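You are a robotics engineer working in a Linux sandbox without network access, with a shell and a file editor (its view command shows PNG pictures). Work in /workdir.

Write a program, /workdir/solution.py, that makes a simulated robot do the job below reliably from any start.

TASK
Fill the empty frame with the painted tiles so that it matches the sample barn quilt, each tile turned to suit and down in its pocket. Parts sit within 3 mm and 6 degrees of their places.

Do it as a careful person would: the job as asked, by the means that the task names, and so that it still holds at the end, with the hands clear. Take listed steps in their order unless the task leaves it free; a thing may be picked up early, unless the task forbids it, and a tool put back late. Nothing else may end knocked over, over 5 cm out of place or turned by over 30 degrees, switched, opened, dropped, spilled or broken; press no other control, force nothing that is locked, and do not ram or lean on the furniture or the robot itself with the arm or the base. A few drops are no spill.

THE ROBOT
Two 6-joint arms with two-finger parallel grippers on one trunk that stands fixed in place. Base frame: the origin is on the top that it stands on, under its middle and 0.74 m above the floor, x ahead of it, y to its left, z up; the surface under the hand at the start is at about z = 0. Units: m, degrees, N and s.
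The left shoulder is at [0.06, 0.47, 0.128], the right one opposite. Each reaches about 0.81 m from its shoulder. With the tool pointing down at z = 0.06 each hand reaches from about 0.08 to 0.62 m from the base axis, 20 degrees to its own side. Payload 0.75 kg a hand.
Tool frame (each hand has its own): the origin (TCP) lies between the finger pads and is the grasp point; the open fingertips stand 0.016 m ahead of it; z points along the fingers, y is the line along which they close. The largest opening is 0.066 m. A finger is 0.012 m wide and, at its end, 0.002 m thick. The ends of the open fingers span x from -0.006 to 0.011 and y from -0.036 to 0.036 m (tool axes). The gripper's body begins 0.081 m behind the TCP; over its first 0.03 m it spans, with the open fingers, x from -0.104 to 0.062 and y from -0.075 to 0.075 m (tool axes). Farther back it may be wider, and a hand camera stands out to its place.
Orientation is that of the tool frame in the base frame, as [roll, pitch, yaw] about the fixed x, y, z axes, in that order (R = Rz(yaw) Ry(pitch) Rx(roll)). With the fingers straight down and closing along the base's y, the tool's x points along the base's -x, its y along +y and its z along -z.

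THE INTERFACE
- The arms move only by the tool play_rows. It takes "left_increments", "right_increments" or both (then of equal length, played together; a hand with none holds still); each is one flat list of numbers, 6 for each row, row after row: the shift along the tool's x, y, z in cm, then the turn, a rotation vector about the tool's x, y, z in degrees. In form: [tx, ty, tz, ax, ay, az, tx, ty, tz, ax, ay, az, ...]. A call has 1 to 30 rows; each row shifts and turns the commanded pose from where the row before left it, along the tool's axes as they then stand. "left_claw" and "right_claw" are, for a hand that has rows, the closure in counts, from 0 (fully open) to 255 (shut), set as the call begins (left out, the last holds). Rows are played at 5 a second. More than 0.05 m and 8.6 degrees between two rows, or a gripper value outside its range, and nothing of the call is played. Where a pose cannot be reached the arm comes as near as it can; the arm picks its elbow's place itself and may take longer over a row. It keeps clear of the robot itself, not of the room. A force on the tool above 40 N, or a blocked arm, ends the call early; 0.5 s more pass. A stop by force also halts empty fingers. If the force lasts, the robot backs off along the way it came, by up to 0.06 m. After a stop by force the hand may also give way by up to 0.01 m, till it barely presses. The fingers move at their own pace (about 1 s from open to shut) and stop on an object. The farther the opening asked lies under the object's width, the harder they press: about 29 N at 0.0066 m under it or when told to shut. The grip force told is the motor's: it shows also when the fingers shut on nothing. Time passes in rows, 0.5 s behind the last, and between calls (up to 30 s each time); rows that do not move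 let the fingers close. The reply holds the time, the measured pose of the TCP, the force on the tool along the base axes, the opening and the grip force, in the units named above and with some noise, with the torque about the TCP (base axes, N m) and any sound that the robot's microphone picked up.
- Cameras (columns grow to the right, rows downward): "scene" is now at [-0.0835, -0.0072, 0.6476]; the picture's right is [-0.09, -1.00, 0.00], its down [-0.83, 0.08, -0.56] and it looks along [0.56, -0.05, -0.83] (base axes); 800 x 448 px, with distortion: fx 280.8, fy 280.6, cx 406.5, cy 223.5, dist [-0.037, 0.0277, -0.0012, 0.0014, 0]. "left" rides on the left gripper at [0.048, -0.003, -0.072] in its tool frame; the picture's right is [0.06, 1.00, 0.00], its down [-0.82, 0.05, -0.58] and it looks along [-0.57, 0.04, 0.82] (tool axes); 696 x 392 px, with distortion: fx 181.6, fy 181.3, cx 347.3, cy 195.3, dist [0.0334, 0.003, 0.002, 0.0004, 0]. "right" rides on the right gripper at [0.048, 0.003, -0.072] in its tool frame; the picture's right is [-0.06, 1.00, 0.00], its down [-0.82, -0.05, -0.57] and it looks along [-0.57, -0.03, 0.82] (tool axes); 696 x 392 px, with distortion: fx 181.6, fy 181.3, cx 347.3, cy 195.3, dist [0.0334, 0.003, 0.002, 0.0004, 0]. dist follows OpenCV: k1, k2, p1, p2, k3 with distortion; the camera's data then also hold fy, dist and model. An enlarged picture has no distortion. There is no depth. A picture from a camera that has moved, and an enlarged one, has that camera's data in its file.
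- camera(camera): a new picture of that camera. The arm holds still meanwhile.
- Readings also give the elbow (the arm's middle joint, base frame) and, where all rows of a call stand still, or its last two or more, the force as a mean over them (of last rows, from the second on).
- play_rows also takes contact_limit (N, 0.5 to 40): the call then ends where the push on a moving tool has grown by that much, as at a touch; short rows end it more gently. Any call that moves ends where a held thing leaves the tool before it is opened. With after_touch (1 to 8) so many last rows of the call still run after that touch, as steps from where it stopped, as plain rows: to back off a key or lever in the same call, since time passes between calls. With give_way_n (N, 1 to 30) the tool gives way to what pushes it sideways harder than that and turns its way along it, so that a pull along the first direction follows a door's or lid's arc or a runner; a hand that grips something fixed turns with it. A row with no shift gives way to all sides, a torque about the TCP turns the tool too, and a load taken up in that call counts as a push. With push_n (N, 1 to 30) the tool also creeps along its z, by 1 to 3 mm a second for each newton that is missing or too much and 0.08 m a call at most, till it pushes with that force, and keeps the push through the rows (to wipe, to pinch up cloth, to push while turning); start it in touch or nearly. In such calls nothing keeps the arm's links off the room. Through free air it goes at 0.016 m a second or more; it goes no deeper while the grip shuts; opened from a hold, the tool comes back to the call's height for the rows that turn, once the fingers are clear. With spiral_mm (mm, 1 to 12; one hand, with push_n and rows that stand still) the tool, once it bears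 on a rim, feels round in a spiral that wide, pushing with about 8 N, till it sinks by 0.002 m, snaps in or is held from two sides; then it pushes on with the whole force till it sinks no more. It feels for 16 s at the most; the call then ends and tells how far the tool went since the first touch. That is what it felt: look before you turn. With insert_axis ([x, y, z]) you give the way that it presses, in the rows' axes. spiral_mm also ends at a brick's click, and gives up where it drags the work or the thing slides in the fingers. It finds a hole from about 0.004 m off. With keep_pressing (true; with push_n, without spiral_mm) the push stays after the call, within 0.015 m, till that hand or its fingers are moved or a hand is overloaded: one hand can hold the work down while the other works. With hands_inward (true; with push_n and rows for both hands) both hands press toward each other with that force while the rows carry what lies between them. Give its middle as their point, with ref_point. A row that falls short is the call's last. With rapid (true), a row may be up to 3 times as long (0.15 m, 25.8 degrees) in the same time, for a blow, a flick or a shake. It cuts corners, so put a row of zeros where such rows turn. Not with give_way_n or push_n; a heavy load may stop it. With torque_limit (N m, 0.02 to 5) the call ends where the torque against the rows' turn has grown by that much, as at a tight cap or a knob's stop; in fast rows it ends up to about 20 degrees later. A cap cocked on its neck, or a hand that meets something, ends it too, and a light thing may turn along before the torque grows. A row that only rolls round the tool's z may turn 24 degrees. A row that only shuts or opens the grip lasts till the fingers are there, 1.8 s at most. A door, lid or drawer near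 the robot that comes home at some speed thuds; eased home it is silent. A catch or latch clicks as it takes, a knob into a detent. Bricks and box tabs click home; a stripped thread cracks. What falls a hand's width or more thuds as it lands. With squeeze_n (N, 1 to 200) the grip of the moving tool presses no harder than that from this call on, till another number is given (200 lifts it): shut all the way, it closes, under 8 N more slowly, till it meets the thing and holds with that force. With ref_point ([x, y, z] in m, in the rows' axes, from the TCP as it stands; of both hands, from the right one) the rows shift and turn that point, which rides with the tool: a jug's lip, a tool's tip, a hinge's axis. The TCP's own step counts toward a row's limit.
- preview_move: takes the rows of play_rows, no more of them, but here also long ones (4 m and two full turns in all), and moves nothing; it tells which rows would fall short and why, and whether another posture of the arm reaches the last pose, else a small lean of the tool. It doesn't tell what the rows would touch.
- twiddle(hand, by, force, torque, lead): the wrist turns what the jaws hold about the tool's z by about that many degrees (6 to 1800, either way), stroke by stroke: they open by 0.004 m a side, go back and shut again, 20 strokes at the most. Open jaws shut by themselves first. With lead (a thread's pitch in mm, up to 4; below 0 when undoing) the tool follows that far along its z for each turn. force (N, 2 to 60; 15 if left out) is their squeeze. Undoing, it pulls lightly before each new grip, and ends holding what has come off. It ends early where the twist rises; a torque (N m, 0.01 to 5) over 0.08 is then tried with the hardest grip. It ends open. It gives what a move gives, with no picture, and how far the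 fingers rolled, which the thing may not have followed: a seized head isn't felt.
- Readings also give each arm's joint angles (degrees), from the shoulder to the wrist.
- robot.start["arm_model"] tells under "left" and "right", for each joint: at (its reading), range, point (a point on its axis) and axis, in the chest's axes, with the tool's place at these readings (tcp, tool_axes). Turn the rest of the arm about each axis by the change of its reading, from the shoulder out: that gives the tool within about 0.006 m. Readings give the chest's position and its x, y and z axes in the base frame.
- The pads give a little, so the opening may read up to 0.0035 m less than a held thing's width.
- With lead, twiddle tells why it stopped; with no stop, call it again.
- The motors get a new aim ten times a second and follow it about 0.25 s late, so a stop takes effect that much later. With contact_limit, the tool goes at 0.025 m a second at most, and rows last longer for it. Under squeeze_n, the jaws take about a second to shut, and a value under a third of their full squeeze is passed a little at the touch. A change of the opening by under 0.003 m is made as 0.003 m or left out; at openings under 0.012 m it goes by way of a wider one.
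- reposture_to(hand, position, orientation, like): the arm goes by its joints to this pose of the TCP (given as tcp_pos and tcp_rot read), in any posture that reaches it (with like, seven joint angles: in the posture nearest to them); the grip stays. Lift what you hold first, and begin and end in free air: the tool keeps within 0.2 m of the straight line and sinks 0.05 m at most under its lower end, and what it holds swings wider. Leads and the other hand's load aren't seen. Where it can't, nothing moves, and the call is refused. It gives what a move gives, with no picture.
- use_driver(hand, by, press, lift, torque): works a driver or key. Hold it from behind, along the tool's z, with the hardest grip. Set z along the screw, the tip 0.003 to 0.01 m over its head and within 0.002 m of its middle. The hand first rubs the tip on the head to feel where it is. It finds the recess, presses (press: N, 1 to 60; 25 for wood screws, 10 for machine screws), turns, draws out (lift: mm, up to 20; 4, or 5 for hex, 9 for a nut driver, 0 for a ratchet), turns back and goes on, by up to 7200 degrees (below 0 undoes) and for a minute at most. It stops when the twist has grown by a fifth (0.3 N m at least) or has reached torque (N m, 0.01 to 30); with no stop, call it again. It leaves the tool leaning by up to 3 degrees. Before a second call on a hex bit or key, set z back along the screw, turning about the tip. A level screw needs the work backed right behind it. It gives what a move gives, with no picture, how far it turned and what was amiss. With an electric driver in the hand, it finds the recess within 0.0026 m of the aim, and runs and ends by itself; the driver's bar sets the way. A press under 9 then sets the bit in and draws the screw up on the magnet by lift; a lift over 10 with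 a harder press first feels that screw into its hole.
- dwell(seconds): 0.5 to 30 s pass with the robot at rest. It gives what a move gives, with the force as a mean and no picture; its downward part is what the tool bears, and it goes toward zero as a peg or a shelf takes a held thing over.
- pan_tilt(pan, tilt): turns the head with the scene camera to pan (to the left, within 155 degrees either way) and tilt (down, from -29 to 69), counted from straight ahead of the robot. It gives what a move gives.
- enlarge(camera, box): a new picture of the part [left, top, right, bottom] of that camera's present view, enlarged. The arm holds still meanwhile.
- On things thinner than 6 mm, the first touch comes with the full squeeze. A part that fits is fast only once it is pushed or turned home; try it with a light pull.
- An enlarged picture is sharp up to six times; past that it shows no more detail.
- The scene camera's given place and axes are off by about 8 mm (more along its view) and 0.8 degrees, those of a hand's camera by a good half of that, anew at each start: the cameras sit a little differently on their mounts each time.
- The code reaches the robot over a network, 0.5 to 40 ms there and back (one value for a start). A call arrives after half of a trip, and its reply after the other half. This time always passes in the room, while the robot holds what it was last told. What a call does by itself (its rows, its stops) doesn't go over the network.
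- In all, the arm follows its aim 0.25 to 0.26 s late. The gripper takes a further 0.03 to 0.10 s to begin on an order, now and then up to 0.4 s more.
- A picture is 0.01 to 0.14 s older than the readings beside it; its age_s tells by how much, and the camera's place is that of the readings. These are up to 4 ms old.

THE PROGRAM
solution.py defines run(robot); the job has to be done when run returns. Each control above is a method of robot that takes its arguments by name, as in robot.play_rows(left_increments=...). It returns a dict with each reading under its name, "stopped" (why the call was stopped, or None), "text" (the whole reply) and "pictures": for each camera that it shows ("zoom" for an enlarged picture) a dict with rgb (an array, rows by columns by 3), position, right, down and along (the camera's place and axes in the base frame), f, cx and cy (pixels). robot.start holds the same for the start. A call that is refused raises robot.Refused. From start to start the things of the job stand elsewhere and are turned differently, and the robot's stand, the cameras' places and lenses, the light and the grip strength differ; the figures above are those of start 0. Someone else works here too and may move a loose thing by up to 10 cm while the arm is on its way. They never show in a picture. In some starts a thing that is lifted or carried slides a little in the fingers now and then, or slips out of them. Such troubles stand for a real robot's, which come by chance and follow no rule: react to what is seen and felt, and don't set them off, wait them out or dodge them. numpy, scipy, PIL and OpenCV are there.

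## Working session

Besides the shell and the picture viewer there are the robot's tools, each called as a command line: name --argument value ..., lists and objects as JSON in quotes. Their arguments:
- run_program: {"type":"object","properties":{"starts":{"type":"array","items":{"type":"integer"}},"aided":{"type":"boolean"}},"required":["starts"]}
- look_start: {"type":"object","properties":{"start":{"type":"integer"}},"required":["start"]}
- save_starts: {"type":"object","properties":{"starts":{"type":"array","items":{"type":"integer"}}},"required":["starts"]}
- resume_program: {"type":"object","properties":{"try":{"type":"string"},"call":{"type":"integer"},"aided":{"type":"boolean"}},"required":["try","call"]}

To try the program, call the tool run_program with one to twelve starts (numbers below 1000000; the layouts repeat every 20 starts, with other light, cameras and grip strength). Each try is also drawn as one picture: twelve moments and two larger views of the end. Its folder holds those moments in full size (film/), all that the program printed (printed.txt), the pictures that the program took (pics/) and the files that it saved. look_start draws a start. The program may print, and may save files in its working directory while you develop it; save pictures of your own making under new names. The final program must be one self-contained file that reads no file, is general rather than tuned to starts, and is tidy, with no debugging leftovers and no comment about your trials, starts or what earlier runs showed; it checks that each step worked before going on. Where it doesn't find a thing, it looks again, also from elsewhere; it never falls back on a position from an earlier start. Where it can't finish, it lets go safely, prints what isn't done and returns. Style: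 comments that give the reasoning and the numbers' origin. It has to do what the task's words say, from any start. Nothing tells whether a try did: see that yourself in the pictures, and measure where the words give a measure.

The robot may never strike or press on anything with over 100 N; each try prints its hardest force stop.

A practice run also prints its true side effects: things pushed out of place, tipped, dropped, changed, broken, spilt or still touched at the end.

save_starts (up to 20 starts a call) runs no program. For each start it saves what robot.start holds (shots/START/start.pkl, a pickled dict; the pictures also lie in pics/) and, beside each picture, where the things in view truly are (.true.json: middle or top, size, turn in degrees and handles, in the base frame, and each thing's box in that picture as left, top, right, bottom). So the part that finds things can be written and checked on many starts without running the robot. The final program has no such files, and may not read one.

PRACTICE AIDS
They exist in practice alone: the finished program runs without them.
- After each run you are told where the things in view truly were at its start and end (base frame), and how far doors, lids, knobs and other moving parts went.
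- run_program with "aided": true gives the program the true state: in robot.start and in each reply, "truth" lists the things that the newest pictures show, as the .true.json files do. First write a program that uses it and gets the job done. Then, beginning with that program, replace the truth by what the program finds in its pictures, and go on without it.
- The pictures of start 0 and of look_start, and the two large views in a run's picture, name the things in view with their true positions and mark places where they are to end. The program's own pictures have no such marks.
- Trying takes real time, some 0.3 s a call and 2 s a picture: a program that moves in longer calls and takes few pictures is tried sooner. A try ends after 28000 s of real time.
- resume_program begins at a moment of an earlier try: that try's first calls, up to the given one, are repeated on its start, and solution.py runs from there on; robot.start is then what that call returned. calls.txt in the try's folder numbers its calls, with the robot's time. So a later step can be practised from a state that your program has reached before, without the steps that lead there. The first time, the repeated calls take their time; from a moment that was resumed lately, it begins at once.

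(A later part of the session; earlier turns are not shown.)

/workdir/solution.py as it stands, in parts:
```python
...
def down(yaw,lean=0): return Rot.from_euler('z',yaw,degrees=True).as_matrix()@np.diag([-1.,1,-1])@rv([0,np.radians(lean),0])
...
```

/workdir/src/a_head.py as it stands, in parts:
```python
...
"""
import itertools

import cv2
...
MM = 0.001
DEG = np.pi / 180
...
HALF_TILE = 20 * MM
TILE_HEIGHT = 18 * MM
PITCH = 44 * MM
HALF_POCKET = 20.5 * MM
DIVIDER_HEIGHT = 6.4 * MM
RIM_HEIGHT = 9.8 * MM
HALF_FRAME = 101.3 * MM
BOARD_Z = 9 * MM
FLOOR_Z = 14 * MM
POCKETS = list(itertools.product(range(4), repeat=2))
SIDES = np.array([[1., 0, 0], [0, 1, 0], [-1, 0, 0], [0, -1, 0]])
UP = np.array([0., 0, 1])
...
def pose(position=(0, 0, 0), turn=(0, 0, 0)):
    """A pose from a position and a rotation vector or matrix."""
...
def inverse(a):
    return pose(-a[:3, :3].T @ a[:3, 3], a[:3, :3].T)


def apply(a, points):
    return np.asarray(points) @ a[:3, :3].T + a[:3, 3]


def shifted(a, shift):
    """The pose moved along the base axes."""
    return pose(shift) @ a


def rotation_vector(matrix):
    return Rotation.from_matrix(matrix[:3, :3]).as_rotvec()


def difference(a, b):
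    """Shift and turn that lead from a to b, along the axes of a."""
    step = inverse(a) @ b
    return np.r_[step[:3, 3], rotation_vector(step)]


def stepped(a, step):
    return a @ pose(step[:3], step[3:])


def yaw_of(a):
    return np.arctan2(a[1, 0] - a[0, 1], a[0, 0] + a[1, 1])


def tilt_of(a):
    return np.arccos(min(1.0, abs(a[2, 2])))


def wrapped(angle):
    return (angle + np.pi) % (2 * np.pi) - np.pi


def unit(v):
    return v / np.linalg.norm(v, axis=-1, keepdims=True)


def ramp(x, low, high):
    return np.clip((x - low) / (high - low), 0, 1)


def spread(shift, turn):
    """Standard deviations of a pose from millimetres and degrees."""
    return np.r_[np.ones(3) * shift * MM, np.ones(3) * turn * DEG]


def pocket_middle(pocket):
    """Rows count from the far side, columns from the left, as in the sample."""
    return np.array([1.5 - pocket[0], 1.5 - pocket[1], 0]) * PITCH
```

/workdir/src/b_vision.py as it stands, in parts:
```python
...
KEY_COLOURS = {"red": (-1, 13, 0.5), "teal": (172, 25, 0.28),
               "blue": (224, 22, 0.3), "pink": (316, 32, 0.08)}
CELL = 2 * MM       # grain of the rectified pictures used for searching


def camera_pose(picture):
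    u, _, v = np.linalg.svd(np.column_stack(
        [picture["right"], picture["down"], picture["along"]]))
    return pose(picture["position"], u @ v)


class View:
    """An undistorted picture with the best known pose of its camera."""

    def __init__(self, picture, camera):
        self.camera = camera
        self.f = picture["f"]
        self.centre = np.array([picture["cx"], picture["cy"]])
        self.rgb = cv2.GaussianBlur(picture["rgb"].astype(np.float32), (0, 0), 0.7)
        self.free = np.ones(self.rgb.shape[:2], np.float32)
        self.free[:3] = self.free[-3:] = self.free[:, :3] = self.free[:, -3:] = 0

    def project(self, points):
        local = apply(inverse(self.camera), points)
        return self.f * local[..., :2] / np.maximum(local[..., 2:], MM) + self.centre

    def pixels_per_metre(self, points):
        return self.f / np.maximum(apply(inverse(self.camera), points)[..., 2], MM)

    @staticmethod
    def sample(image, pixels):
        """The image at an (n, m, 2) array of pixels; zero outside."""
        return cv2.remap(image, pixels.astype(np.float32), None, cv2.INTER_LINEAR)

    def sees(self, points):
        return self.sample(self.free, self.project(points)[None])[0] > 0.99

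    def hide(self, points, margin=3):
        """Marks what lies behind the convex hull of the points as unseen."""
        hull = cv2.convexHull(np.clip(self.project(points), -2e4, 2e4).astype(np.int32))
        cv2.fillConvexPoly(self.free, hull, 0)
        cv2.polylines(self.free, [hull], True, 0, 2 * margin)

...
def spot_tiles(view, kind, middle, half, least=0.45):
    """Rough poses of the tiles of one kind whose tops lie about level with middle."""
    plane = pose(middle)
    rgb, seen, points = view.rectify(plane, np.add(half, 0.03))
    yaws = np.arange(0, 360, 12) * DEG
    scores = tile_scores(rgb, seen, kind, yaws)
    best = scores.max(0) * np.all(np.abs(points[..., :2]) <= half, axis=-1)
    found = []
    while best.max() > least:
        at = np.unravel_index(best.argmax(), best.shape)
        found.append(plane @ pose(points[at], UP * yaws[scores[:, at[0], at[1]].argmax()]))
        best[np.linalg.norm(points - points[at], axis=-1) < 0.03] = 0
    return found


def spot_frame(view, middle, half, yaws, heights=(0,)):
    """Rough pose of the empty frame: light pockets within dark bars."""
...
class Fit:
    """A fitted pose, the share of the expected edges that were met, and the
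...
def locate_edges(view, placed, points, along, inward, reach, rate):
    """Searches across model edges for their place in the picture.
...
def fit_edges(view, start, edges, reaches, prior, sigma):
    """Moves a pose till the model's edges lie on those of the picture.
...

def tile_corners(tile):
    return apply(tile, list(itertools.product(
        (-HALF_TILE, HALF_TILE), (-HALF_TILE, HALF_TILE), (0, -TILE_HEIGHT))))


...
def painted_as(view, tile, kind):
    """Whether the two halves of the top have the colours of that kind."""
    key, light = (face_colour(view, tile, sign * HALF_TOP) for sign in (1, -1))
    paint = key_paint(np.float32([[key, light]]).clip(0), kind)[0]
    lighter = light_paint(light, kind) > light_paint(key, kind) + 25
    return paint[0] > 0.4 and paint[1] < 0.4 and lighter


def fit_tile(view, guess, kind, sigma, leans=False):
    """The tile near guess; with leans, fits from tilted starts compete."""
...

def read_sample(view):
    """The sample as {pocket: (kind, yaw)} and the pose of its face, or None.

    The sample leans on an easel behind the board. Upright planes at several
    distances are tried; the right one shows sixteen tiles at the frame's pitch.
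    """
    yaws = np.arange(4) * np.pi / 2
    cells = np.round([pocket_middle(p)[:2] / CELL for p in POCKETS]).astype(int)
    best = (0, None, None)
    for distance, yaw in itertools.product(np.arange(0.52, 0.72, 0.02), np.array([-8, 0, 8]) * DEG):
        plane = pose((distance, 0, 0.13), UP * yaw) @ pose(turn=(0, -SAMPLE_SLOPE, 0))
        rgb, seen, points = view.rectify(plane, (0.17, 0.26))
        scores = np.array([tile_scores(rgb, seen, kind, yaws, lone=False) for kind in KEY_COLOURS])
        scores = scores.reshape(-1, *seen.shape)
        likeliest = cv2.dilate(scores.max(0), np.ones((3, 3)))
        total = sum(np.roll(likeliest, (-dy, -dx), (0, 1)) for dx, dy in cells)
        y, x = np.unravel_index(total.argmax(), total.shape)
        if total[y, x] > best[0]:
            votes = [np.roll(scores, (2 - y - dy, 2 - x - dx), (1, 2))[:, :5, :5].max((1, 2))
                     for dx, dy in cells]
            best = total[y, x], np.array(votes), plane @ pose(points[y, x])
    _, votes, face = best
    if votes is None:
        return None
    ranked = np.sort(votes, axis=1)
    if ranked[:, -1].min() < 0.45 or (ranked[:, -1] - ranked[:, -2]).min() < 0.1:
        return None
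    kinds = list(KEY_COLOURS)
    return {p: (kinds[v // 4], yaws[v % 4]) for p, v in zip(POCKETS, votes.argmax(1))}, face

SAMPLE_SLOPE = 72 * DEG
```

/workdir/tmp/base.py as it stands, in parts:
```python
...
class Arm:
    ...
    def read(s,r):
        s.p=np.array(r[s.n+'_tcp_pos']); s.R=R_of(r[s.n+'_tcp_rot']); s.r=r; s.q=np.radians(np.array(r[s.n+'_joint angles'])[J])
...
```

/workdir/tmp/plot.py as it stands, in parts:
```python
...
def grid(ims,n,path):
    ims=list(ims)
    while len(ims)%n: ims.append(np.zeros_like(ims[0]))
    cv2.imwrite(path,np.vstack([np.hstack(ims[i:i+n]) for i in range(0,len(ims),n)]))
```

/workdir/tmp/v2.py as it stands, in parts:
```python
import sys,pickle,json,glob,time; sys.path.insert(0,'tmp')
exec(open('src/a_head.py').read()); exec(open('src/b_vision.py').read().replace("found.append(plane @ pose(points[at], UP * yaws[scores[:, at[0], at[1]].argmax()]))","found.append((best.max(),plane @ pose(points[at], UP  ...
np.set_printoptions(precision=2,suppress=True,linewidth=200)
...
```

View /workdir/tmp/a.png

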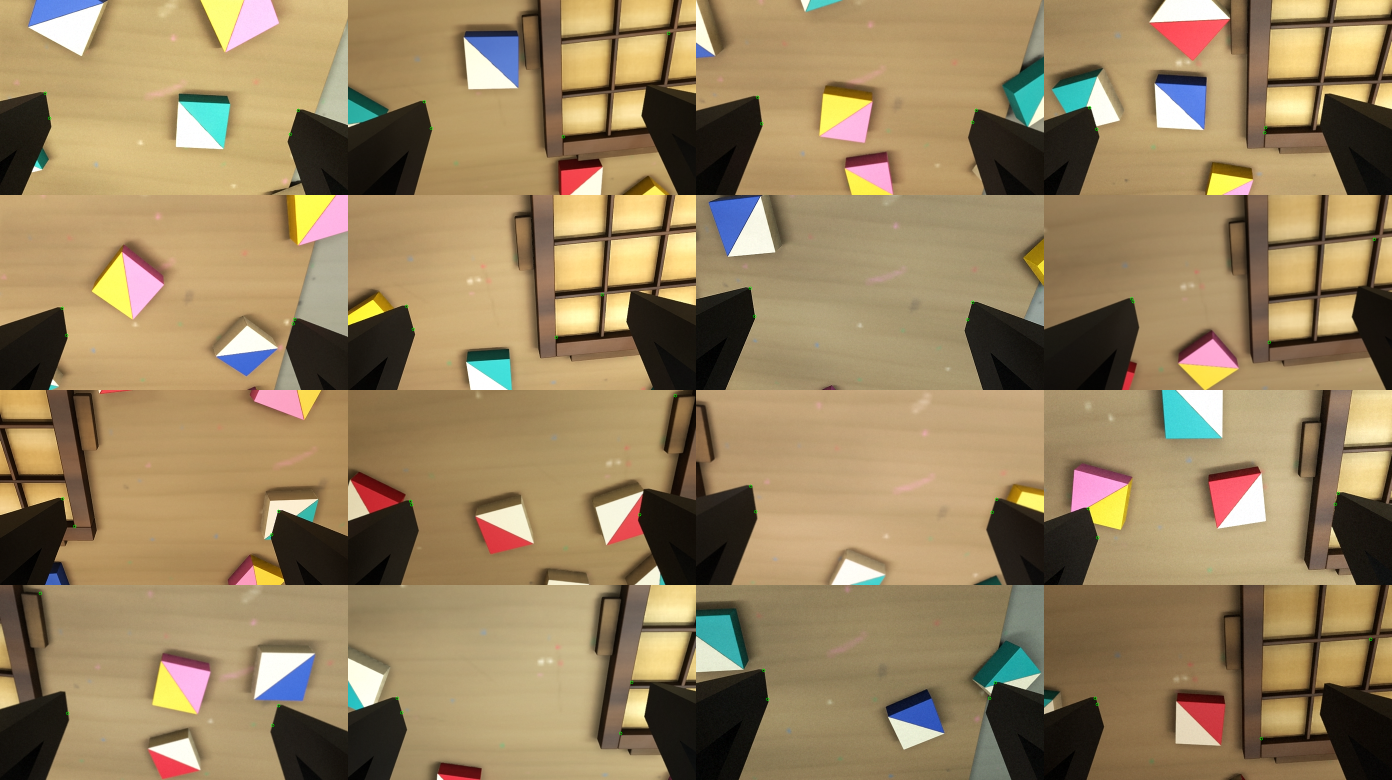

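```bash
cd /workdir; python - <<'EOF'
s=open('src/b_vision.py').read()
s=s.replace("\nSAMPLE_SLOPE = 72 * DEG\n","\n")
s=s.replace("CELL = 2 * MM       # grain of the rectified pictures used for searching\n","CELL = 2 * MM               # grain of the rectified pictures used for searching\nSAMPLE_SLOPE = 72 * DEG     # of the easel, from the level\n")
s=s.replace("""        found.append(plane @ pose(points[at], UP * yaws[scores[:, at[0], at[1]].argmax()]))
        best[np.linalg.norm(points - points[at], axis=-1) < 0.03] = 0
""","""        tile = plane @ pose(points[at], UP * yaws[scores[:, at[0], at[1]].argmax()])
        if painted_as(view, tile, kind):
            found.append(tile)
        best[np.linalg.norm(points - points[at], axis=-1) < 0.025] = 0
""")
s=s.replace('''def read_sample(view):''','''def finger_points(gap, side, x, thick, back):
    """Points of a finger in the frame of the fingertips. x runs from -1 to 1
    over its width, thick from 0 (pad) to 1 (outside), back from its tip."""
    x, thick, back = np.broadcast_arrays(x, thick, back)
    return np.stack([x * (TIP_HALF_WIDTH + WIDENING * back),
                     side * (gap / 2 + thick * (TIP_THICKNESS + THICKENING * back)), -back], -1)


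def finger_outline(gap):
    """The three edges of each finger's silhouette: tip, far pad edge, near back."""
    marks = np.linspace(0.1, 1, 12)
    points, along, inward = [], [], []
    for side in (-1, 1):
        for line, within in ((finger_points(gap, side, 1.7 * marks - 0.95, 0, 0), -UP),
                             (finger_points(gap, side, -1, 0, marks * 0.018), SIDES[0]),
                             (finger_points(gap, side, 1, 1, marks * 0.012), -SIDES[0])):
            points.append(line)
            along += [unit(line[-1] - line[0])] * len(line)
            inward += [within] * len(line)
    return np.vstack(points), np.array(along), np.array(inward)


def fit_fingers(view, gap):
    """Where the fingertips are, for a view whose camera is given in their frame."""
    points, along, inward = finger_outline(gap)
    level = np.log(view.rgb.max(-1) + 15)
    # The cameras sit up to a centimetre off their stated place on the hand.
    shifts = np.array(list(itertools.product(np.arange(-14, 14.5), np.arange(-14, 14.5),
                                             np.arange(-14, 14.5, 2)))) * MM
    body = np.vstack([finger_points(gap, side, x, 0.3, np.array([2, 6, 10]) * MM)
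                      for side in (-1, 1) for x in (-0.7, 0, 0.7)])
    across = unit(np.cross(along, points - view.camera[:3, 3]))
    across *= np.sign((across * inward).sum(1))[:, None]
    within, beyond = (view.sample(level, view.project(shifts[:, None] + p))
                      for p in (np.vstack([points + across * MM, body]), points - across * MM))
    within[within == 0] = np.median(level)
    start = pose(shifts[(np.minimum(beyond, np.median(level)).mean(1) - within.mean(1)).argmax()])

    def rate(inside, outside, _):
        finger, ground = inside.max(-1), outside.max(-1)
        return ramp(ground - finger, 10, 60) * ramp(finger, 110, 70)

    return fit_edges(view, start, lambda *_: (points, along, inward, rate),
                     (2, 1, 0.5), start, spread(5, 0.3))


def read_sample(view):''')
open('src/b_vision.py','w').write(s)
s=open('src/a_head.py').read()
s=s.replace('''POCKETS = list''','''# The fingers are wedges; measured from their silhouettes in the hand cameras.
TIP_HALF_WIDTH = 4.9 * MM
TIP_THICKNESS = 1.4 * MM
WIDENING = 0.18
THICKENING = 0.29
POCKETS = list''')
open('src/a_head.py','w').write(s)
EOF
cat > tmp/v3.py <<'EOF'
import sys,pickle,json,glob,time; sys.path.insert(0,'tmp')
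exec(open('src/a_head.py').read()); exec(open('src/b_vision.py').read())
from scipy.optimize import least_squares
from plot import grid
np.set_printoptions(precision=2,suppress=True,linewidth=200)
ims=[];D=[]
for n in (0,3,7,9,10,13,16,17):
    S,L=pickle.load(open(f'runs/007_start{n}/log.pkl','rb'))
    for r in L:
        if 'cmd' in r: last=r
        if r['tag']=='tips':
            h=r['cam']; p=r['pictures']['zoom']; gap=last[h+'_finger_gap']
            tool=pose(last[h+'_tcp_pos'],Rotation.from_euler('xyz',last[h+'_tcp_rot'],degrees=True).as_matrix())@pose((0,0,.016))
            mount=inverse(tool)@camera_pose(p); v=View(p,mount); t=time.time()
            f=fit_fingers(v,gap); print(n,h,f.pose[:3,3]*1000,rotation_vector(f.pose)/DEG,round(f.share,2),f.count,round(time.time()-t,2))
            P,A,I=finger_outline(gap)
            for u in v.project(apply(f.pose,P)): cv2.circle(p['rgb'],(int(u[0]),int(u[1])),2,(0,255,0),-1)
            ims.append(cv2.resize(p['rgb'][...,::-1],None,fx=.5,fy=.5,interpolation=cv2.INTER_AREA))
            D.append((v,gap,f.pose,locate_edges(v,f.pose,P,A,I,.001,lambda i,o,_:ramp(o.max(-1)-i.max(-1),10,60))))
grid(ims,4,'tmp/a.png')
def res(x):
    global TIP_HALF_WIDTH,TIP_THICKNESS,WIDENING,THICKENING
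    TIP_HALF_WIDTH,TIP_THICKNESS,WIDENING,THICKENING=x[:4]
    o=[]
    for i,(v,gap,T,(I,m,nn,_)) in enumerate(D):
        s=x[4+6*i:10+6*i]; T=stepped(T,s)
        o+=[((v.project(apply(T,finger_outline(gap)[0][I]))-m)*nn).sum(1),rotation_vector(T)/DEG]
    return np.concatenate(o)
o=least_squares(res,np.r_[TIP_HALF_WIDTH,TIP_THICKNESS,WIDENING,THICKENING,np.zeros(6*len(D))],x_scale='jac',loss='cauchy',max_nfev=15); print(o.x[:2]*1000,o.x[2:4].round(3)*10,np.median(abs(o.fun)),o.x[4:].reshape(-1,6).mean(0)*1000)
EOF
python tmp/v3.py
```

```text
0 left [ 6.08  0.78 -7.14] [-0.15 -0.12  0.57] 0.85 61 0.19
0 right [2.7  5.26 5.66] [ 0.24 -0.15 -0.65] 0.89 64 0.13
3 left [-0.09  0.73  5.3 ] [-0.19 -0.14  0.15] 0.92 66 0.13
3 right [ 3.39 -1.49 -0.78] [ 0.05 -0.08 -0.06] 0.9 65 0.12
7 left [-0.4   2.25 -2.58] [ 0.16 -0.16 -0.35] 0.9 64 0.12
7 right [1.86 0.11 2.8 ] [ 0.26 -0.02 -0.43] 0.85 61 0.11
9 left [ 2.63 -1.09  4.21] [-0.16 -0.05  0.31] 0.93 67 0.12
9 right [ 3.23 10.02  3.75] [-0.52 -0.09  0.2 ] 0.84 59 0.12
10 left [-2.78  0.69  4.65] [-0.19 -0.12  0.1 ] 0.86 62 0.12
10 right [ 2.88  3.43 -0.55] [-0.29  0.03  0.21] 0.86 62 0.11
13 left [ 4.78  1.98 -4.75] [ 0.11 -0.06 -0.15] 0.93 67 0.12
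13 right [ 3.75 -0.63 -7.7 ] [ 0.08 -0.05 -0.3 ] 0.87 62 0.12
16 left [-3.39  1.07  5.84] [-0.43 -0.17  0.3 ] 0.9 65 0.14
16 right [ 5.79  1.65 -7.75] [ 0.26 -0.16 -0.3 ] 0.72 52 0.11
17 left [5.39 4.3  1.76] [-0.09 -0.04 -0.03] 0.92 66 0.12
17 right [ 1.12 -0.76  0.23] [ 0.35 -0.01 -0.18] 0.82 59 0.12
[ 5.35 -0.06] [1.67 4.9 ] 0.12631217537340955 [-0.08 -0.06 -0.12 -4.12 -0.12 -2.72]
```

View /workdir/tmp/a.png

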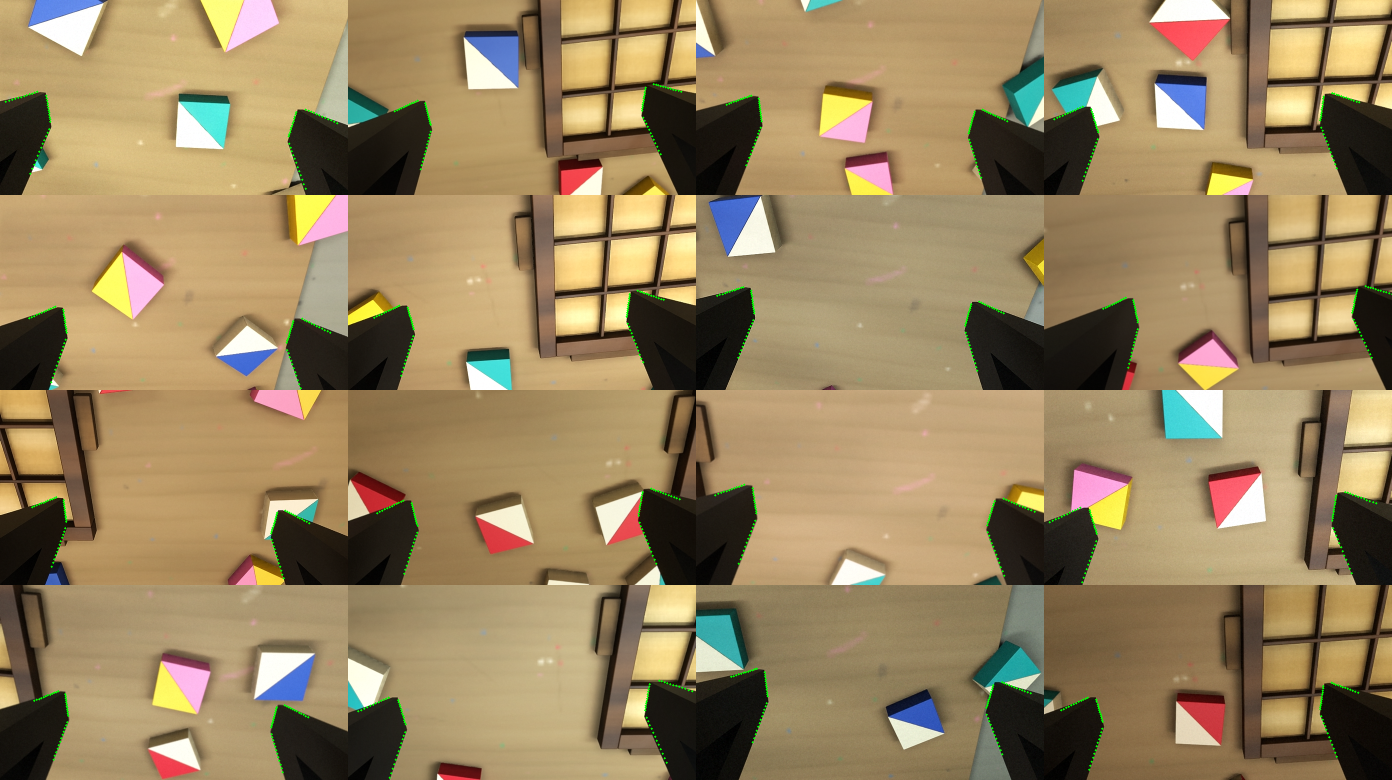

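```bash
cd /workdir; python - <<'EOF'
import pickle,glob,re
seen=set()
for f in glob.glob('runs/00[3456]*/log.pkl'):
    S,L=pickle.load(open(f,'rb'))
    for r in L:
        k=re.sub(r'[-\d\.\[\], ]+',' ',r['text'])+str(r.get('stopped'))
        if k not in seen: seen.add(k); print(f,r.get('stopped'),repr(r['text'][:900])); print()
print(S['arm_model']['left']); print(S['arm_model']['right']['axis'],S['arm_model']['right']['range']); print(S.keys())
EOF
head -5 runs/007_start3/calls.txt; ls runs/007_start3 runs/007_start3/pics | head -30; df -h /workdir | tail -1; du -sh runs/007_start3/pics; cat runs/007_start3/pics/003_zoom.json
```

```text
1 2.6 s play_rows
2 5.5 s play_rows
3 6.7 s pan_tilt
4 6.7 s camera
5 6.8 s enlarge
runs/007_start3:
calls.txt
film
film.png
log.pkl
pics
printed.txt
solution.py

runs/007_start3/pics:
000_left.json
000_left.png
000_right.json
000_right.png
000_scene.json
000_scene.png
005_scene.json
005_scene.png
006_zoom.json
006_zoom.png
007_zoom.json
007_zoom.png
008_zoom.json
008_zoom.png
009_zoom.json
009_zoom.png
011_zoom.json
011_zoom.png
013_zoom.json
013_zoom.png
/dev/vda        252G  1.8G   80G   3% /
6.3M	runs/007_start3/picsTraceback (most recent call last):
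  File "<stdin>", line 4, in <module>
ValueError: too many values to unpack (expected 2)
cat: runs/007_start3/pics/003_zoom.json: No such file or directory
```

```bash
cd /workdir; python - <<'EOF'
import pickle,glob,re
seen=set()
for f in glob.glob('runs/00[456]*/log.pkl'):
    S,L=pickle.load(open(f,'rb'))
    for r in L:
        k=re.sub(r'[-\d\.\[\], ]+',' ',r['text'])+str(r.get('stopped'))
        if k not in seen: seen.add(k); print(f,r.get('stopped'),repr(r['text'][:1100])); print()
print(S['arm_model']['left']); print(S['arm_model']['right']['axis'],S['arm_model']['right']['range']); print(S.keys())
EOF
sed -n 5,8p runs/007_start3/calls.txt; cat runs/007_start3/pics/006_zoom.json
```

```text
runs/006_start0/log.pkl None "time_s: 2.0\nleft_tcp_pos: [0.251, 0.3288, 0.2496]\nleft_tcp_rot: [-179.9, -0.2, -179.9]\nleft_contact_force: [4.3, -3.4, 2.5]\nleft_torque: [0.06, 0.17, 0.0]\nleft_finger_gap: 0.0661\nleft_finger_force: 0.1\nleft_joint angles: [36.3, -22.8, 0.0, 108.6, 0.2, 94.3, 36.3]\nleft_elbow: [0.0109, 0.5058, 0.428]\nright_tcp_pos: [0.3289, -0.1264, 0.2196]\nright_tcp_rot: [-179.2, -0.5, -179.8]\nright_contact_force: [-0.2, 0.5, -0.4]\nright_torque: [0.04, -0.05, -0.01]\nright_finger_gap: 0.0661\nright_finger_force: 0.1\nright_joint angles: [52.0, 16.1, 0.0, 70.2, 0.0, 94.7, 51.7]\nright_elbow: [0.1462, -0.3599, 0.3998]\nleft joints allow a turn about the tool's z of: [210.0, -140.0]\nchest position: [-0.0001, 0.0, 0.1281]\nchest axes: [[1.0, 0.0, 0.0], [0.0, 1.0, 0.0], [0.0, 0.0, 1.0]]\nhead pan, tilt: [-5.4, 56.1]"

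runs/006_start0/log.pkl None "time_s: 4.5\nleft_tcp_pos: [0.2505, 0.33, 0.2494]\nleft_tcp_rot: [-179.9, -0.2, -179.9]\nleft_contact_force: [3.9, -3.0, 3.5]\nleft_mean force: [3.68, -3.22, 3.3]\nleft_torque: [0.06, 0.11, 0.01]\nleft_finger_gap: 0.0661\nleft_finger_force: 0.2\nleft_joint angles: [36.2, -23.0, 0.0, 108.8, 0.2, 94.3, 36.2]\nleft_elbow: [0.01, 0.5071, 0.428]\nright_tcp_pos: [0.2175, -0.0493, 0.302]\nright_tcp_rot: [179.9, 40.1, -179.8]\nright_contact_force: [-0.6, -6.9, -3.2]\nright_mean force: [-0.26, -7.48, -4.4]\nright_torque: [0.09, 0.06, 0.13]\nright_finger_gap: 0.04\nright_finger_force: 0.0\nright_joint angles: [86.1, 12.8, 0.0, 68.2, -40.1, 94.1, 80.9]\nright_elbow: [0.0691, -0.3462, 0.407]\nright joints allow a turn about the tool's z of: [90.0, -250.0]\nchest position: [-0.0001, 0.0, 0.1281]\nchest axes: [[1.0, 0.0, 0.0], [0.0, 1.0, 0.0], [0.0, 0.0, 1.0]]\nhead pan, tilt: [-5.4, 56.1]"

runs/006_start0/log.pkl None '5.94 times; it has an f, cx and cy of its own'

runs/006_start0/log.pkl None "time_s: 6.7\nleft_tcp_pos: [0.2504, 0.3301, 0.2492]\nleft_tcp_rot: [-179.9, -0.2, -179.9]\nleft_contact_force: [3.6, -3.0, 2.0]\nleft_torque: [0.07, 0.12, -0.01]\nleft_finger_gap: 0.0661\nleft_finger_force: 0.1\nleft_joint angles: [36.1, -23.0, 0.0, 108.9, 0.2, 94.2, 36.2]\nleft_elbow: [0.01, 0.507, 0.427]\nright_tcp_pos: [0.3398, -0.0933, 0.1517]\nright_tcp_rot: [-179.9, 0.3, -180.0]\nright_contact_force: [-6.1, -7.2, -1.9]\nright_torque: [0.12, -0.16, 0.02]\nright_finger_gap: 0.0661\nright_finger_force: 0.1\nright_joint angles: [53.5, 22.6, 0.0, 73.2, -0.2, 84.1, 53.4]\nright_elbow: [0.1612, -0.333, 0.382]\nright joints allow a turn about the tool's z of: [120.0, -220.0]\nchest position: [-0.0001, 0.0, 0.1281]\nchest axes: [[1.0, 0.0, 0.0], [0.0, 1.0, 0.0], [0.0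, 0.0, 1.0]]\nhead pan, tilt: [-5.4, 56.1]"

runs/006_start0/log.pkl None 'taken'

runs/004_start0/log.pkl None "time_s: 161.8\nleft_tcp_pos: [0.3159, 0.1071, 0.1835]\nleft_tcp_rot: [178.9, -15.5, 94.1]\nleft_contact_force: [-0.6, 11.0, -2.4]\nleft_torque: [-0.52, 0.43, 0.37]\nleft_finger_gap: 0.0661\nleft_finger_force: 0.1\nleft_joint angles: [58.4, 26.9, 0.0, 61.7, -8.4, 104.6, -28.9]\nleft_elbow: [0.159, 0.3091, 0.3692]\nleft hand out of reach, approached as far as the arm can: row 3 (row 3: the arm would meet the other arm; short by 0.007 m and 3.0 degrees)\nright_tcp_pos: [0.2874, -0.0671, 0.169]\nright_tcp_rot: [179.9, -0.3, -86.7]\nright_contact_force: [-7.6, -7.9, -2.8]\nright_torque: [0.14, -0.49, 0.3]\nright_finger_gap: 0.04\nright_finger_force: 0.1\nright_joint angles: [60.6, 21.2, 0.0, 72.1, -0.1, 87.0, -32.8]\nright_elbow: [0.1409, -0.3269, 0.3862]\nleft joints allow a turn about the tool's z of: [140.0, -200.0]\nchest position: [-0.0001, 0.0, 0.1281]\nchest axes: [[1.0, 0.0, 0.0], [0.0, 1.0, 0.0], [0.0, 0.0, 1.0]]\nhead pan, tilt: [-5.4, 56.1]"

runs/005_start0/log.pkl None 'time_s: 5.5\nleft_tcp_pos: [0.2505, 0.33, 0.2493]\nleft_tcp_rot: [-179.9, -0.2, -179.9]\nleft_contact_force: [3.6, -2.2, 3.8]\nleft_mean force: [3.37, -2.8, 3.04]\nleft_torque: [0.11, 0.12, 0.01]\nleft_finger_gap: 0.0661\nleft_finger_force: 0.1\nleft_joint angles: [36.2, -23.0, 0.0, 108.9, 0.2, 94.2, 36.2]\nleft_elbow: [0.0099, 0.5069, 0.4271]\nright_tcp_pos: [0.3105, -0.0792, 0.0879]\nright_tcp_rot: [179.3, 0.5, 179.9]\nright_contact_force: [0.5, 0.5, 2.4]\nright_mean force: [0.69, 0.96, 2.63]\nright_torque: [-0.12, 0.08, 0.02]\nright_finger_gap: 0.0661\nright_finger_force: 0.1\nright_joint angles: [57.4, 23.8, 0.0, 83.9, 0.0, 71.5, 57.4]\nright_elbow: [0.155, -0.322, 0.3789]\nchest position: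 [-0.0001, 0.0, 0.1281]\nchest axes: [[1.0, 0.0, 0.0], [0.0, 1.0, 0.0], [0.0, 0.0, 1.0]]\nhead pan, tilt: [-5.4, 56.1]'

{'at': [50.48, 8.99, 0.0, 70.76, 0.08, 101.14, 50.16], 'range': [[-175.0, 175.0], [-104.0, 70.0], [0.0, 0.0], [2.0, 178.0], [-175.0, 175.0], [-105.0, 126.0], [-175.0, 175.0]], 'point': [[0.06, 0.47, -0.048], [0.06, 0.47, 0.0], [0.06, 0.47, 0.0], [0.1273, 0.3885, 0.287], [0.2525, 0.2366, 0.3226], [0.3151, 0.1607, 0.3404], [0.314, 0.1619, 0.2357]], 'axis': [[0.0, 0.0, -1.0], [0.7714, 0.6364, 0.0], [0.0, 0.0, 0.0], [0.7714, 0.6364, 0.0], [-0.6262, 0.7591, -0.1779], [0.7716, 0.6362, -0.0014], [0.011, -0.0112, 0.9999]], 'slides': [False, False, False, False, False, False, False], 'tcp': [0.313, 0.163, 0.1407], 'tool_axes': [[-0.9999, 0.005, 0.0103], [0.0051, 0.9999, 0.0111], [-0.0102, 0.0112, -0.9999]]}
[[0.0, 0.0, 1.0], [-0.7877, 0.6161, 0.0], [0.0, 0.0, 0.0], [-0.7877, 0.6161, 0.0], [0.6148, 0.786, 0.0651], [-0.7877, 0.6161, -0.0006], [-0.0096, -0.0133, -0.9999]] [[-175.0, 175.0], [-104.0, 70.0], [0.0, 0.0], [2.0, 178.0], [-175.0, 175.0], [-105.0, 126.0], [-175.0, 175.0]]
dict_keys(['stopped', 'text', 'time_s', 'left_tcp_pos', 'left_tcp_rot', 'left_contact_force', 'left_torque', 'left_finger_gap', 'left_finger_force', 'left_joint angles', 'left_elbow', 'right_tcp_pos', 'right_tcp_rot', 'right_contact_force', 'right_torque', 'right_finger_gap', 'right_finger_force', 'right_joint angles', 'right_elbow', 'chest position', 'chest axes', 'head pan, tilt', 'pictures', 'arm_model'])
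5 6.8 s enlarge
6 6.8 s enlarge
7 6.9 s enlarge
8 6.9 s enlarge
{"position": [-0.0807, 0.0001, 0.6504], "right": [0.0003, -1.0, 0.0], "down": [-0.8085, -0.0002, -0.5885], "along": [0.5885, 0.0002, -0.8085], "f": 745.9, "cx": 725.7, "cy": 166.2, "age_s": 0.115}
```

```bash
cd /workdir; python - <<'EOF'
s=open('src/a_head.py').read()
s=s.replace('''TIP_HALF_WIDTH = 4.9 * MM
TIP_THICKNESS = 1.4 * MM
WIDENING = 0.18
THICKENING = 0.29
''','''TIP_HALF_WIDTH = 5.3 * MM
WIDENING = 0.167
THICKENING = 0.49
''').replace("import itertools\n","import copy\nimport itertools\n")
open('src/a_head.py','w').write(s)
s=open('src/b_vision.py').read()
s=s.replace("thick * (TIP_THICKNESS + THICKENING * back)","thick * THICKENING * back")
s=s.replace('''        self.free[:3] = self.free[-3:] = self.free[:, :3] = self.free[:, -3:] = 0
''','''        self.free[:3] = self.free[-3:] = self.free[:, :3] = self.free[:, -3:] = 0
        self.blocks = []

    def behind(self, blocks):
        """The same view, told that these blocks stand in the way."""
        other = copy.copy(self)
        other.blocks = self.blocks + list(blocks)
        return other
''')
s=s.replace('''        return self.sample(self.free, self.project(points)[None])[0] > 0.99
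''','''        seen = self.sample(self.free, self.project(points)[None])[0] > 0.99
        for block in self.blocks:
            seen &= ~block.crossed(self.camera[:3, 3], points)
        return seen
''')
s=s.replace('''class View:''','''class Block:
    """A box between two corners in its own frame: an obstacle to sight or hand."""

    def __init__(self, placed, low, high):
        self.into = inverse(placed)
        self.low, self.high = np.array(low, float), np.array(high, float)

    def crossed(self, eye, points):
        eye = apply(self.into, eye)
        rays = apply(self.into, points) - eye + 1e-12
        first, second = (self.low - eye) / rays, (self.high - eye) / rays
        enters, leaves = np.minimum(first, second).max(-1), np.maximum(first, second).min(-1)
        return (enters < leaves) & (enters < 1) & (leaves > 0)

    def distance(self, points):
        """Negative inside."""
        local = apply(self.into, points)
        out = np.maximum(self.low - local, local - self.high)
        return np.linalg.norm(np.maximum(out, 0), axis=-1) + np.minimum(out.max(-1), 0)


def tile_block(tile, margin=0.0):
    half = HALF_TILE + margin
    return Block(tile, (-half, -half, -TILE_HEIGHT - margin), (half, half, 0))


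def frame_blocks(frame):
    """The frame as a slab up to the dividers' tops, and its four rims."""
    return [Block(frame, (-HALF_FRAME, -HALF_FRAME, -FLOOR_Z), (HALF_FRAME, HALF_FRAME, DIVIDER_HEIGHT))] + [
        Block(frame @ pose(turn=UP * k * np.pi / 2), (1.5 * PITCH + HALF_POCKET, -HALF_FRAME, -FLOOR_Z),
              (HALF_FRAME, HALF_FRAME, RIM_HEIGHT)) for k in range(4)]


class View:''')
s=s.replace('''def tile_corners(tile):
    return apply(tile, list(itertools.product(
        (-HALF_TILE, HALF_TILE), (-HALF_TILE, HALF_TILE), (0, -TILE_HEIGHT))))
''','''def foot_corners(tile):
    return apply(tile, (SIDES + np.roll(SIDES, 1, 0)) * HALF_TILE - UP * TILE_HEIGHT)
''')
open('src/b_vision.py','w').write(s)
EOF
cat > src/c_arm.py <<'EOF'

# ---------------------------------------------------------------------- arms

class Trouble(Exception):
    """A step did not work out; the scene has to be looked at anew."""


JOINTS = [0, 1, 3, 4, 5, 6]             # the third of the seven readings is fixed
TIPS = pose((0, 0, 0.016))              # the fingertips, seen from the TCP
DOWN = pose(turn=np.diag([-1., 1, -1]))
WRIST_BACK = 0.216                      # from the fingertips to the wrist's centre
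LONGEST_REACH = 0.599                   # upper arm and forearm add up to 0.606
FULL_OPENING = 66.1 * MM
TRAVEL_Z = 0.075                        # a held tile then clears the others by 3 cm
HAND_VIEW = [150, 20, 545, 242]         # the part of the picture ahead of the fingers
TIP_VIEW = [240, 95, 460, 219]

# What the readings do not tell, with its usual size: the place of the arm's
# foot, the zeros of four joints, the seat of the hand and the sag of three links.
ERROR_SIZES = np.r_[spread(12, (0.5, 0.5, 3)), np.full(4, 3 * DEG),
                    spread(2.5, (0.6, 0.6, 3)), np.full(3, 3 * DEG)]

# A joint follows its aim only once that leads by enough to beat the friction.
# Middle and half width of this dead band as found on these arms, in degrees;
# both are learnt anew from the moves.
BAND_MIDDLE = np.array([0, -0.3, 0, 0, 0, 0]) * DEG
BAND_HALF = np.array([0.12, 0.75, 0.52, 0.15, 0.25, 0.25]) * DEG


def read_pose(reply, side):
    turn = Rotation.from_euler("xyz", reply[side + "_tcp_rot"], degrees=True)
    return pose(reply[side + "_tcp_pos"], turn.as_matrix())


class Arm:
    """One arm, moved by the true pose of its fingertips."""

    def __init__(self, robot, side):
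        self.robot, self.side = robot, side
        self.outwards = 1 if side == "left" else -1
        start = robot.start
        model = start["arm_model"][side]
        self.home = np.radians(model["at"])[JOINTS]
        self.limits = np.radians(model["range"])[JOINTS]
        self.points = np.array(model["point"])[JOINTS] + start["chest position"]
        self.axes = unit(np.array(model["axis"])[JOINTS])
        self.home_tcp = read_pose(start, side)
        self.stated_mount = inverse(self.home_tcp) @ camera_pose(start["pictures"][side])
        self.mount = inverse(TIPS) @ self.stated_mount
        self.errors = np.zeros(len(ERROR_SIZES))
        self.doubt = np.diag(ERROR_SIZES ** 2)
        self.band = np.column_stack([BAND_MIDDLE, BAND_HALF])
        self.band_doubt = [np.diag([half, half]) ** 2 / 4 for half in BAND_HALF]
        self.joints = self.aim = self.home
        self.gap = start[side + "_finger_gap"]
        self.holding = False

    # Kinematics

    def tcp(self, joints):
        """The TCP as the robot reads it, and its Jacobian."""
        chain, axes, points = np.eye(4), [], []
        for axis, point, angle in zip(self.axes, self.points, joints - self.home):
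            axes.append(chain[:3, :3] @ axis)
            points.append(apply(chain, point))
            link = pose(turn=axis * angle)
            link[:3, 3] = point - link[:3, :3] @ point
            chain = chain @ link
        chain = chain @ self.home_tcp
        return chain, np.vstack([np.cross(axes, chain[:3, 3] - points).T, np.transpose(axes)])

    def read_tips(self, joints):
        return self.tcp(joints)[0]

    def tips(self, joints=None, errors=None):
        """Where the fingertips truly are at these joint readings."""
        joints = self.joints if joints is None else joints
        errors = self.errors if errors is None else errors
        levers = self.tcp(joints)[1][2]     # gravity's lever about each joint
        bend = np.r_[0, errors[6:10], 0] + levers * np.r_[0, errors[[16, 17, 18, 18]], 0]
        foot = stepped(pose(self.points[1]), errors[:6]) @ pose(-self.points[1])
        return stepped(foot @ self.tcp(joints + bend)[0] @ TIPS, errors[10:16])

    def solve(self, target, joints, forward):
        """Newton's method for forward(joints) = target, from the given joints."""
        for _ in range(40):
            now = forward(joints)
            miss = np.r_[target[:3, 3] - now[:3, 3], rotation_vector(target @ inverse(now))]
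            if np.abs(miss).max() < 1e-5:
                return joints
            slope = self.tcp(joints)[1]
            step = np.linalg.solve(slope.T @ slope + 1e-6 * np.eye(6), slope.T @ miss)
            joints = joints + step * min(1, 0.3 / np.abs(step).max())
            joints[2] = max(joints[2], 4 * DEG)     # the elbow stays up
        raise Trouble(f"the {self.side} arm cannot reach")

    def joints_for(self, tips, near=None):
        joints = self.solve(tips, self.joints if near is None else near, self.tips).copy()
        joints[5] = wrapped(joints[5])
        if np.any(joints < self.limits[:, 0] + 2 * DEG) or np.any(joints > self.limits[:, 1] - 2 * DEG):
            raise Trouble(f"the {self.side} arm would meet a joint's limit")
        return joints

    def shoulder(self):
        return self.points[1] + self.errors[:3]

    def strain(self, tips):
        """0 for an easy pose, growing towards a stretched arm, infinite out of reach."""
        arm = apply(tips, -UP * WRIST_BACK) - self.shoulder()
        roll = wrapped(np.arctan2(arm[1], arm[0]) - yaw_of(tips @ DOWN))
        if np.linalg.norm(arm) > LONGEST_REACH or abs(roll) > 160 * DEG:
            return np.inf
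        return ramp(np.linalg.norm(arm), LONGEST_REACH - 0.025, LONGEST_REACH) ** 2

    # Motion

    def line(self, start, end, step):
        """Joint angles along a straight line of the TCP. The wrist's roll is
        spread evenly over it, so that it never passes its stop."""
        first, last = self.read_tips(start), self.read_tips(end)
        swing = np.cross(first[:3, 2], last[:3, 2])
        swing *= np.arccos(min(1, first[:3, 2] @ last[:3, 2])) / (np.linalg.norm(swing) + 1e-12)
        shift = last[:3, 3] - first[:3, 3]
        turn = np.linalg.norm(swing) + abs(end[5] - start[5]) + 1.5 * abs(end[0] - start[0])
        count = int(np.ceil(max(np.linalg.norm(shift) / step, turn / (7 * DEG), 1)))
        path = [start]
        for part in np.arange(1, count) / count:
            between = pose(first[:3, 3] + part * shift, pose(turn=part * swing)[:3, :3] @ first[:3, :3])
            joints = self.solve(between, path[-1], self.read_tips).copy()
            joints[5] = start[5] + part * (end[5] - start[5])
            path.append(joints)
        return path[1:] + [end]

    def move(self, *legs, opening=None, touching=False, rest_at=None):
        """Takes the fingertips along legs of (pose, step per row).

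        Each joint's aim is led by its dead band in the way that it has to
        turn, and a row of its own takes up the band where a leg begins.
        rest_at ends the move with slack aims around that pose.
        """
        middle, half = self.band.T
        aims, joints = [], self.joints
        lead = np.clip(self.aim - joints, middle - half, middle + half)
        run = np.zeros(6)       # how far each joint has gone in its latest direction
        for target, step in legs:
            for count, following in enumerate(self.line(joints, self.joints_for(target, joints), step)):
                change = following - joints
                wanted = np.where(np.abs(change) > 0.01 * DEG, middle + np.sign(change) * half, lead)
                if count == 0 and np.any(np.abs(wanted - lead) > half):
                    aims.append(joints + wanted)
                run = np.where(run * change > 0, run, 0) + change
                joints, lead = following, wanted
                aims.append(joints + lead)
        if rest_at is not None:
            aims += [aims[-1]] * 2 + [self.joints_for(rest_at, joints) + middle]
        began = self.joints
        self.play(aims + [aims[-1]], opening)
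        self.learn_band(np.zeros(6) if touching else run, np.abs(self.joints - began).max())

    def learn_band(self, run, travelled):
        """A joint that has just turned freely stands at its dead band's edge (Kalman filter)."""
        for joint in range(6):
            size = BAND_HALF[joint]
            doubt = self.band_doubt[joint] + np.diag([0.3, 0.1]) ** 2 * size ** 2 * min(1, 0.05 + 3 * travelled)
            if abs(run[joint]) > 0.2 * DEG:
                row = np.array([1, np.sign(run[joint])])
                gain = doubt @ row / (row @ doubt @ row + (0.12 * size + 0.02 * DEG) ** 2)
                surprise = self.aim[joint] - self.joints[joint] - row @ self.band[joint]
                self.band[joint] += gain * np.clip(surprise, -size, size)
                self.band[joint, 1] = np.clip(self.band[joint, 1], 0.3 * size, 3 * size)
                doubt = doubt - np.outer(gain, row @ doubt)
            self.band_doubt[joint] = doubt

    def play(self, aims, opening=None):
        """Plays joint aims as rows of the TCP."""
        rows, last = [], self.read_tips(self.aim)
        for aim in aims:
            following = self.read_tips(aim)
            step = difference(last, following)
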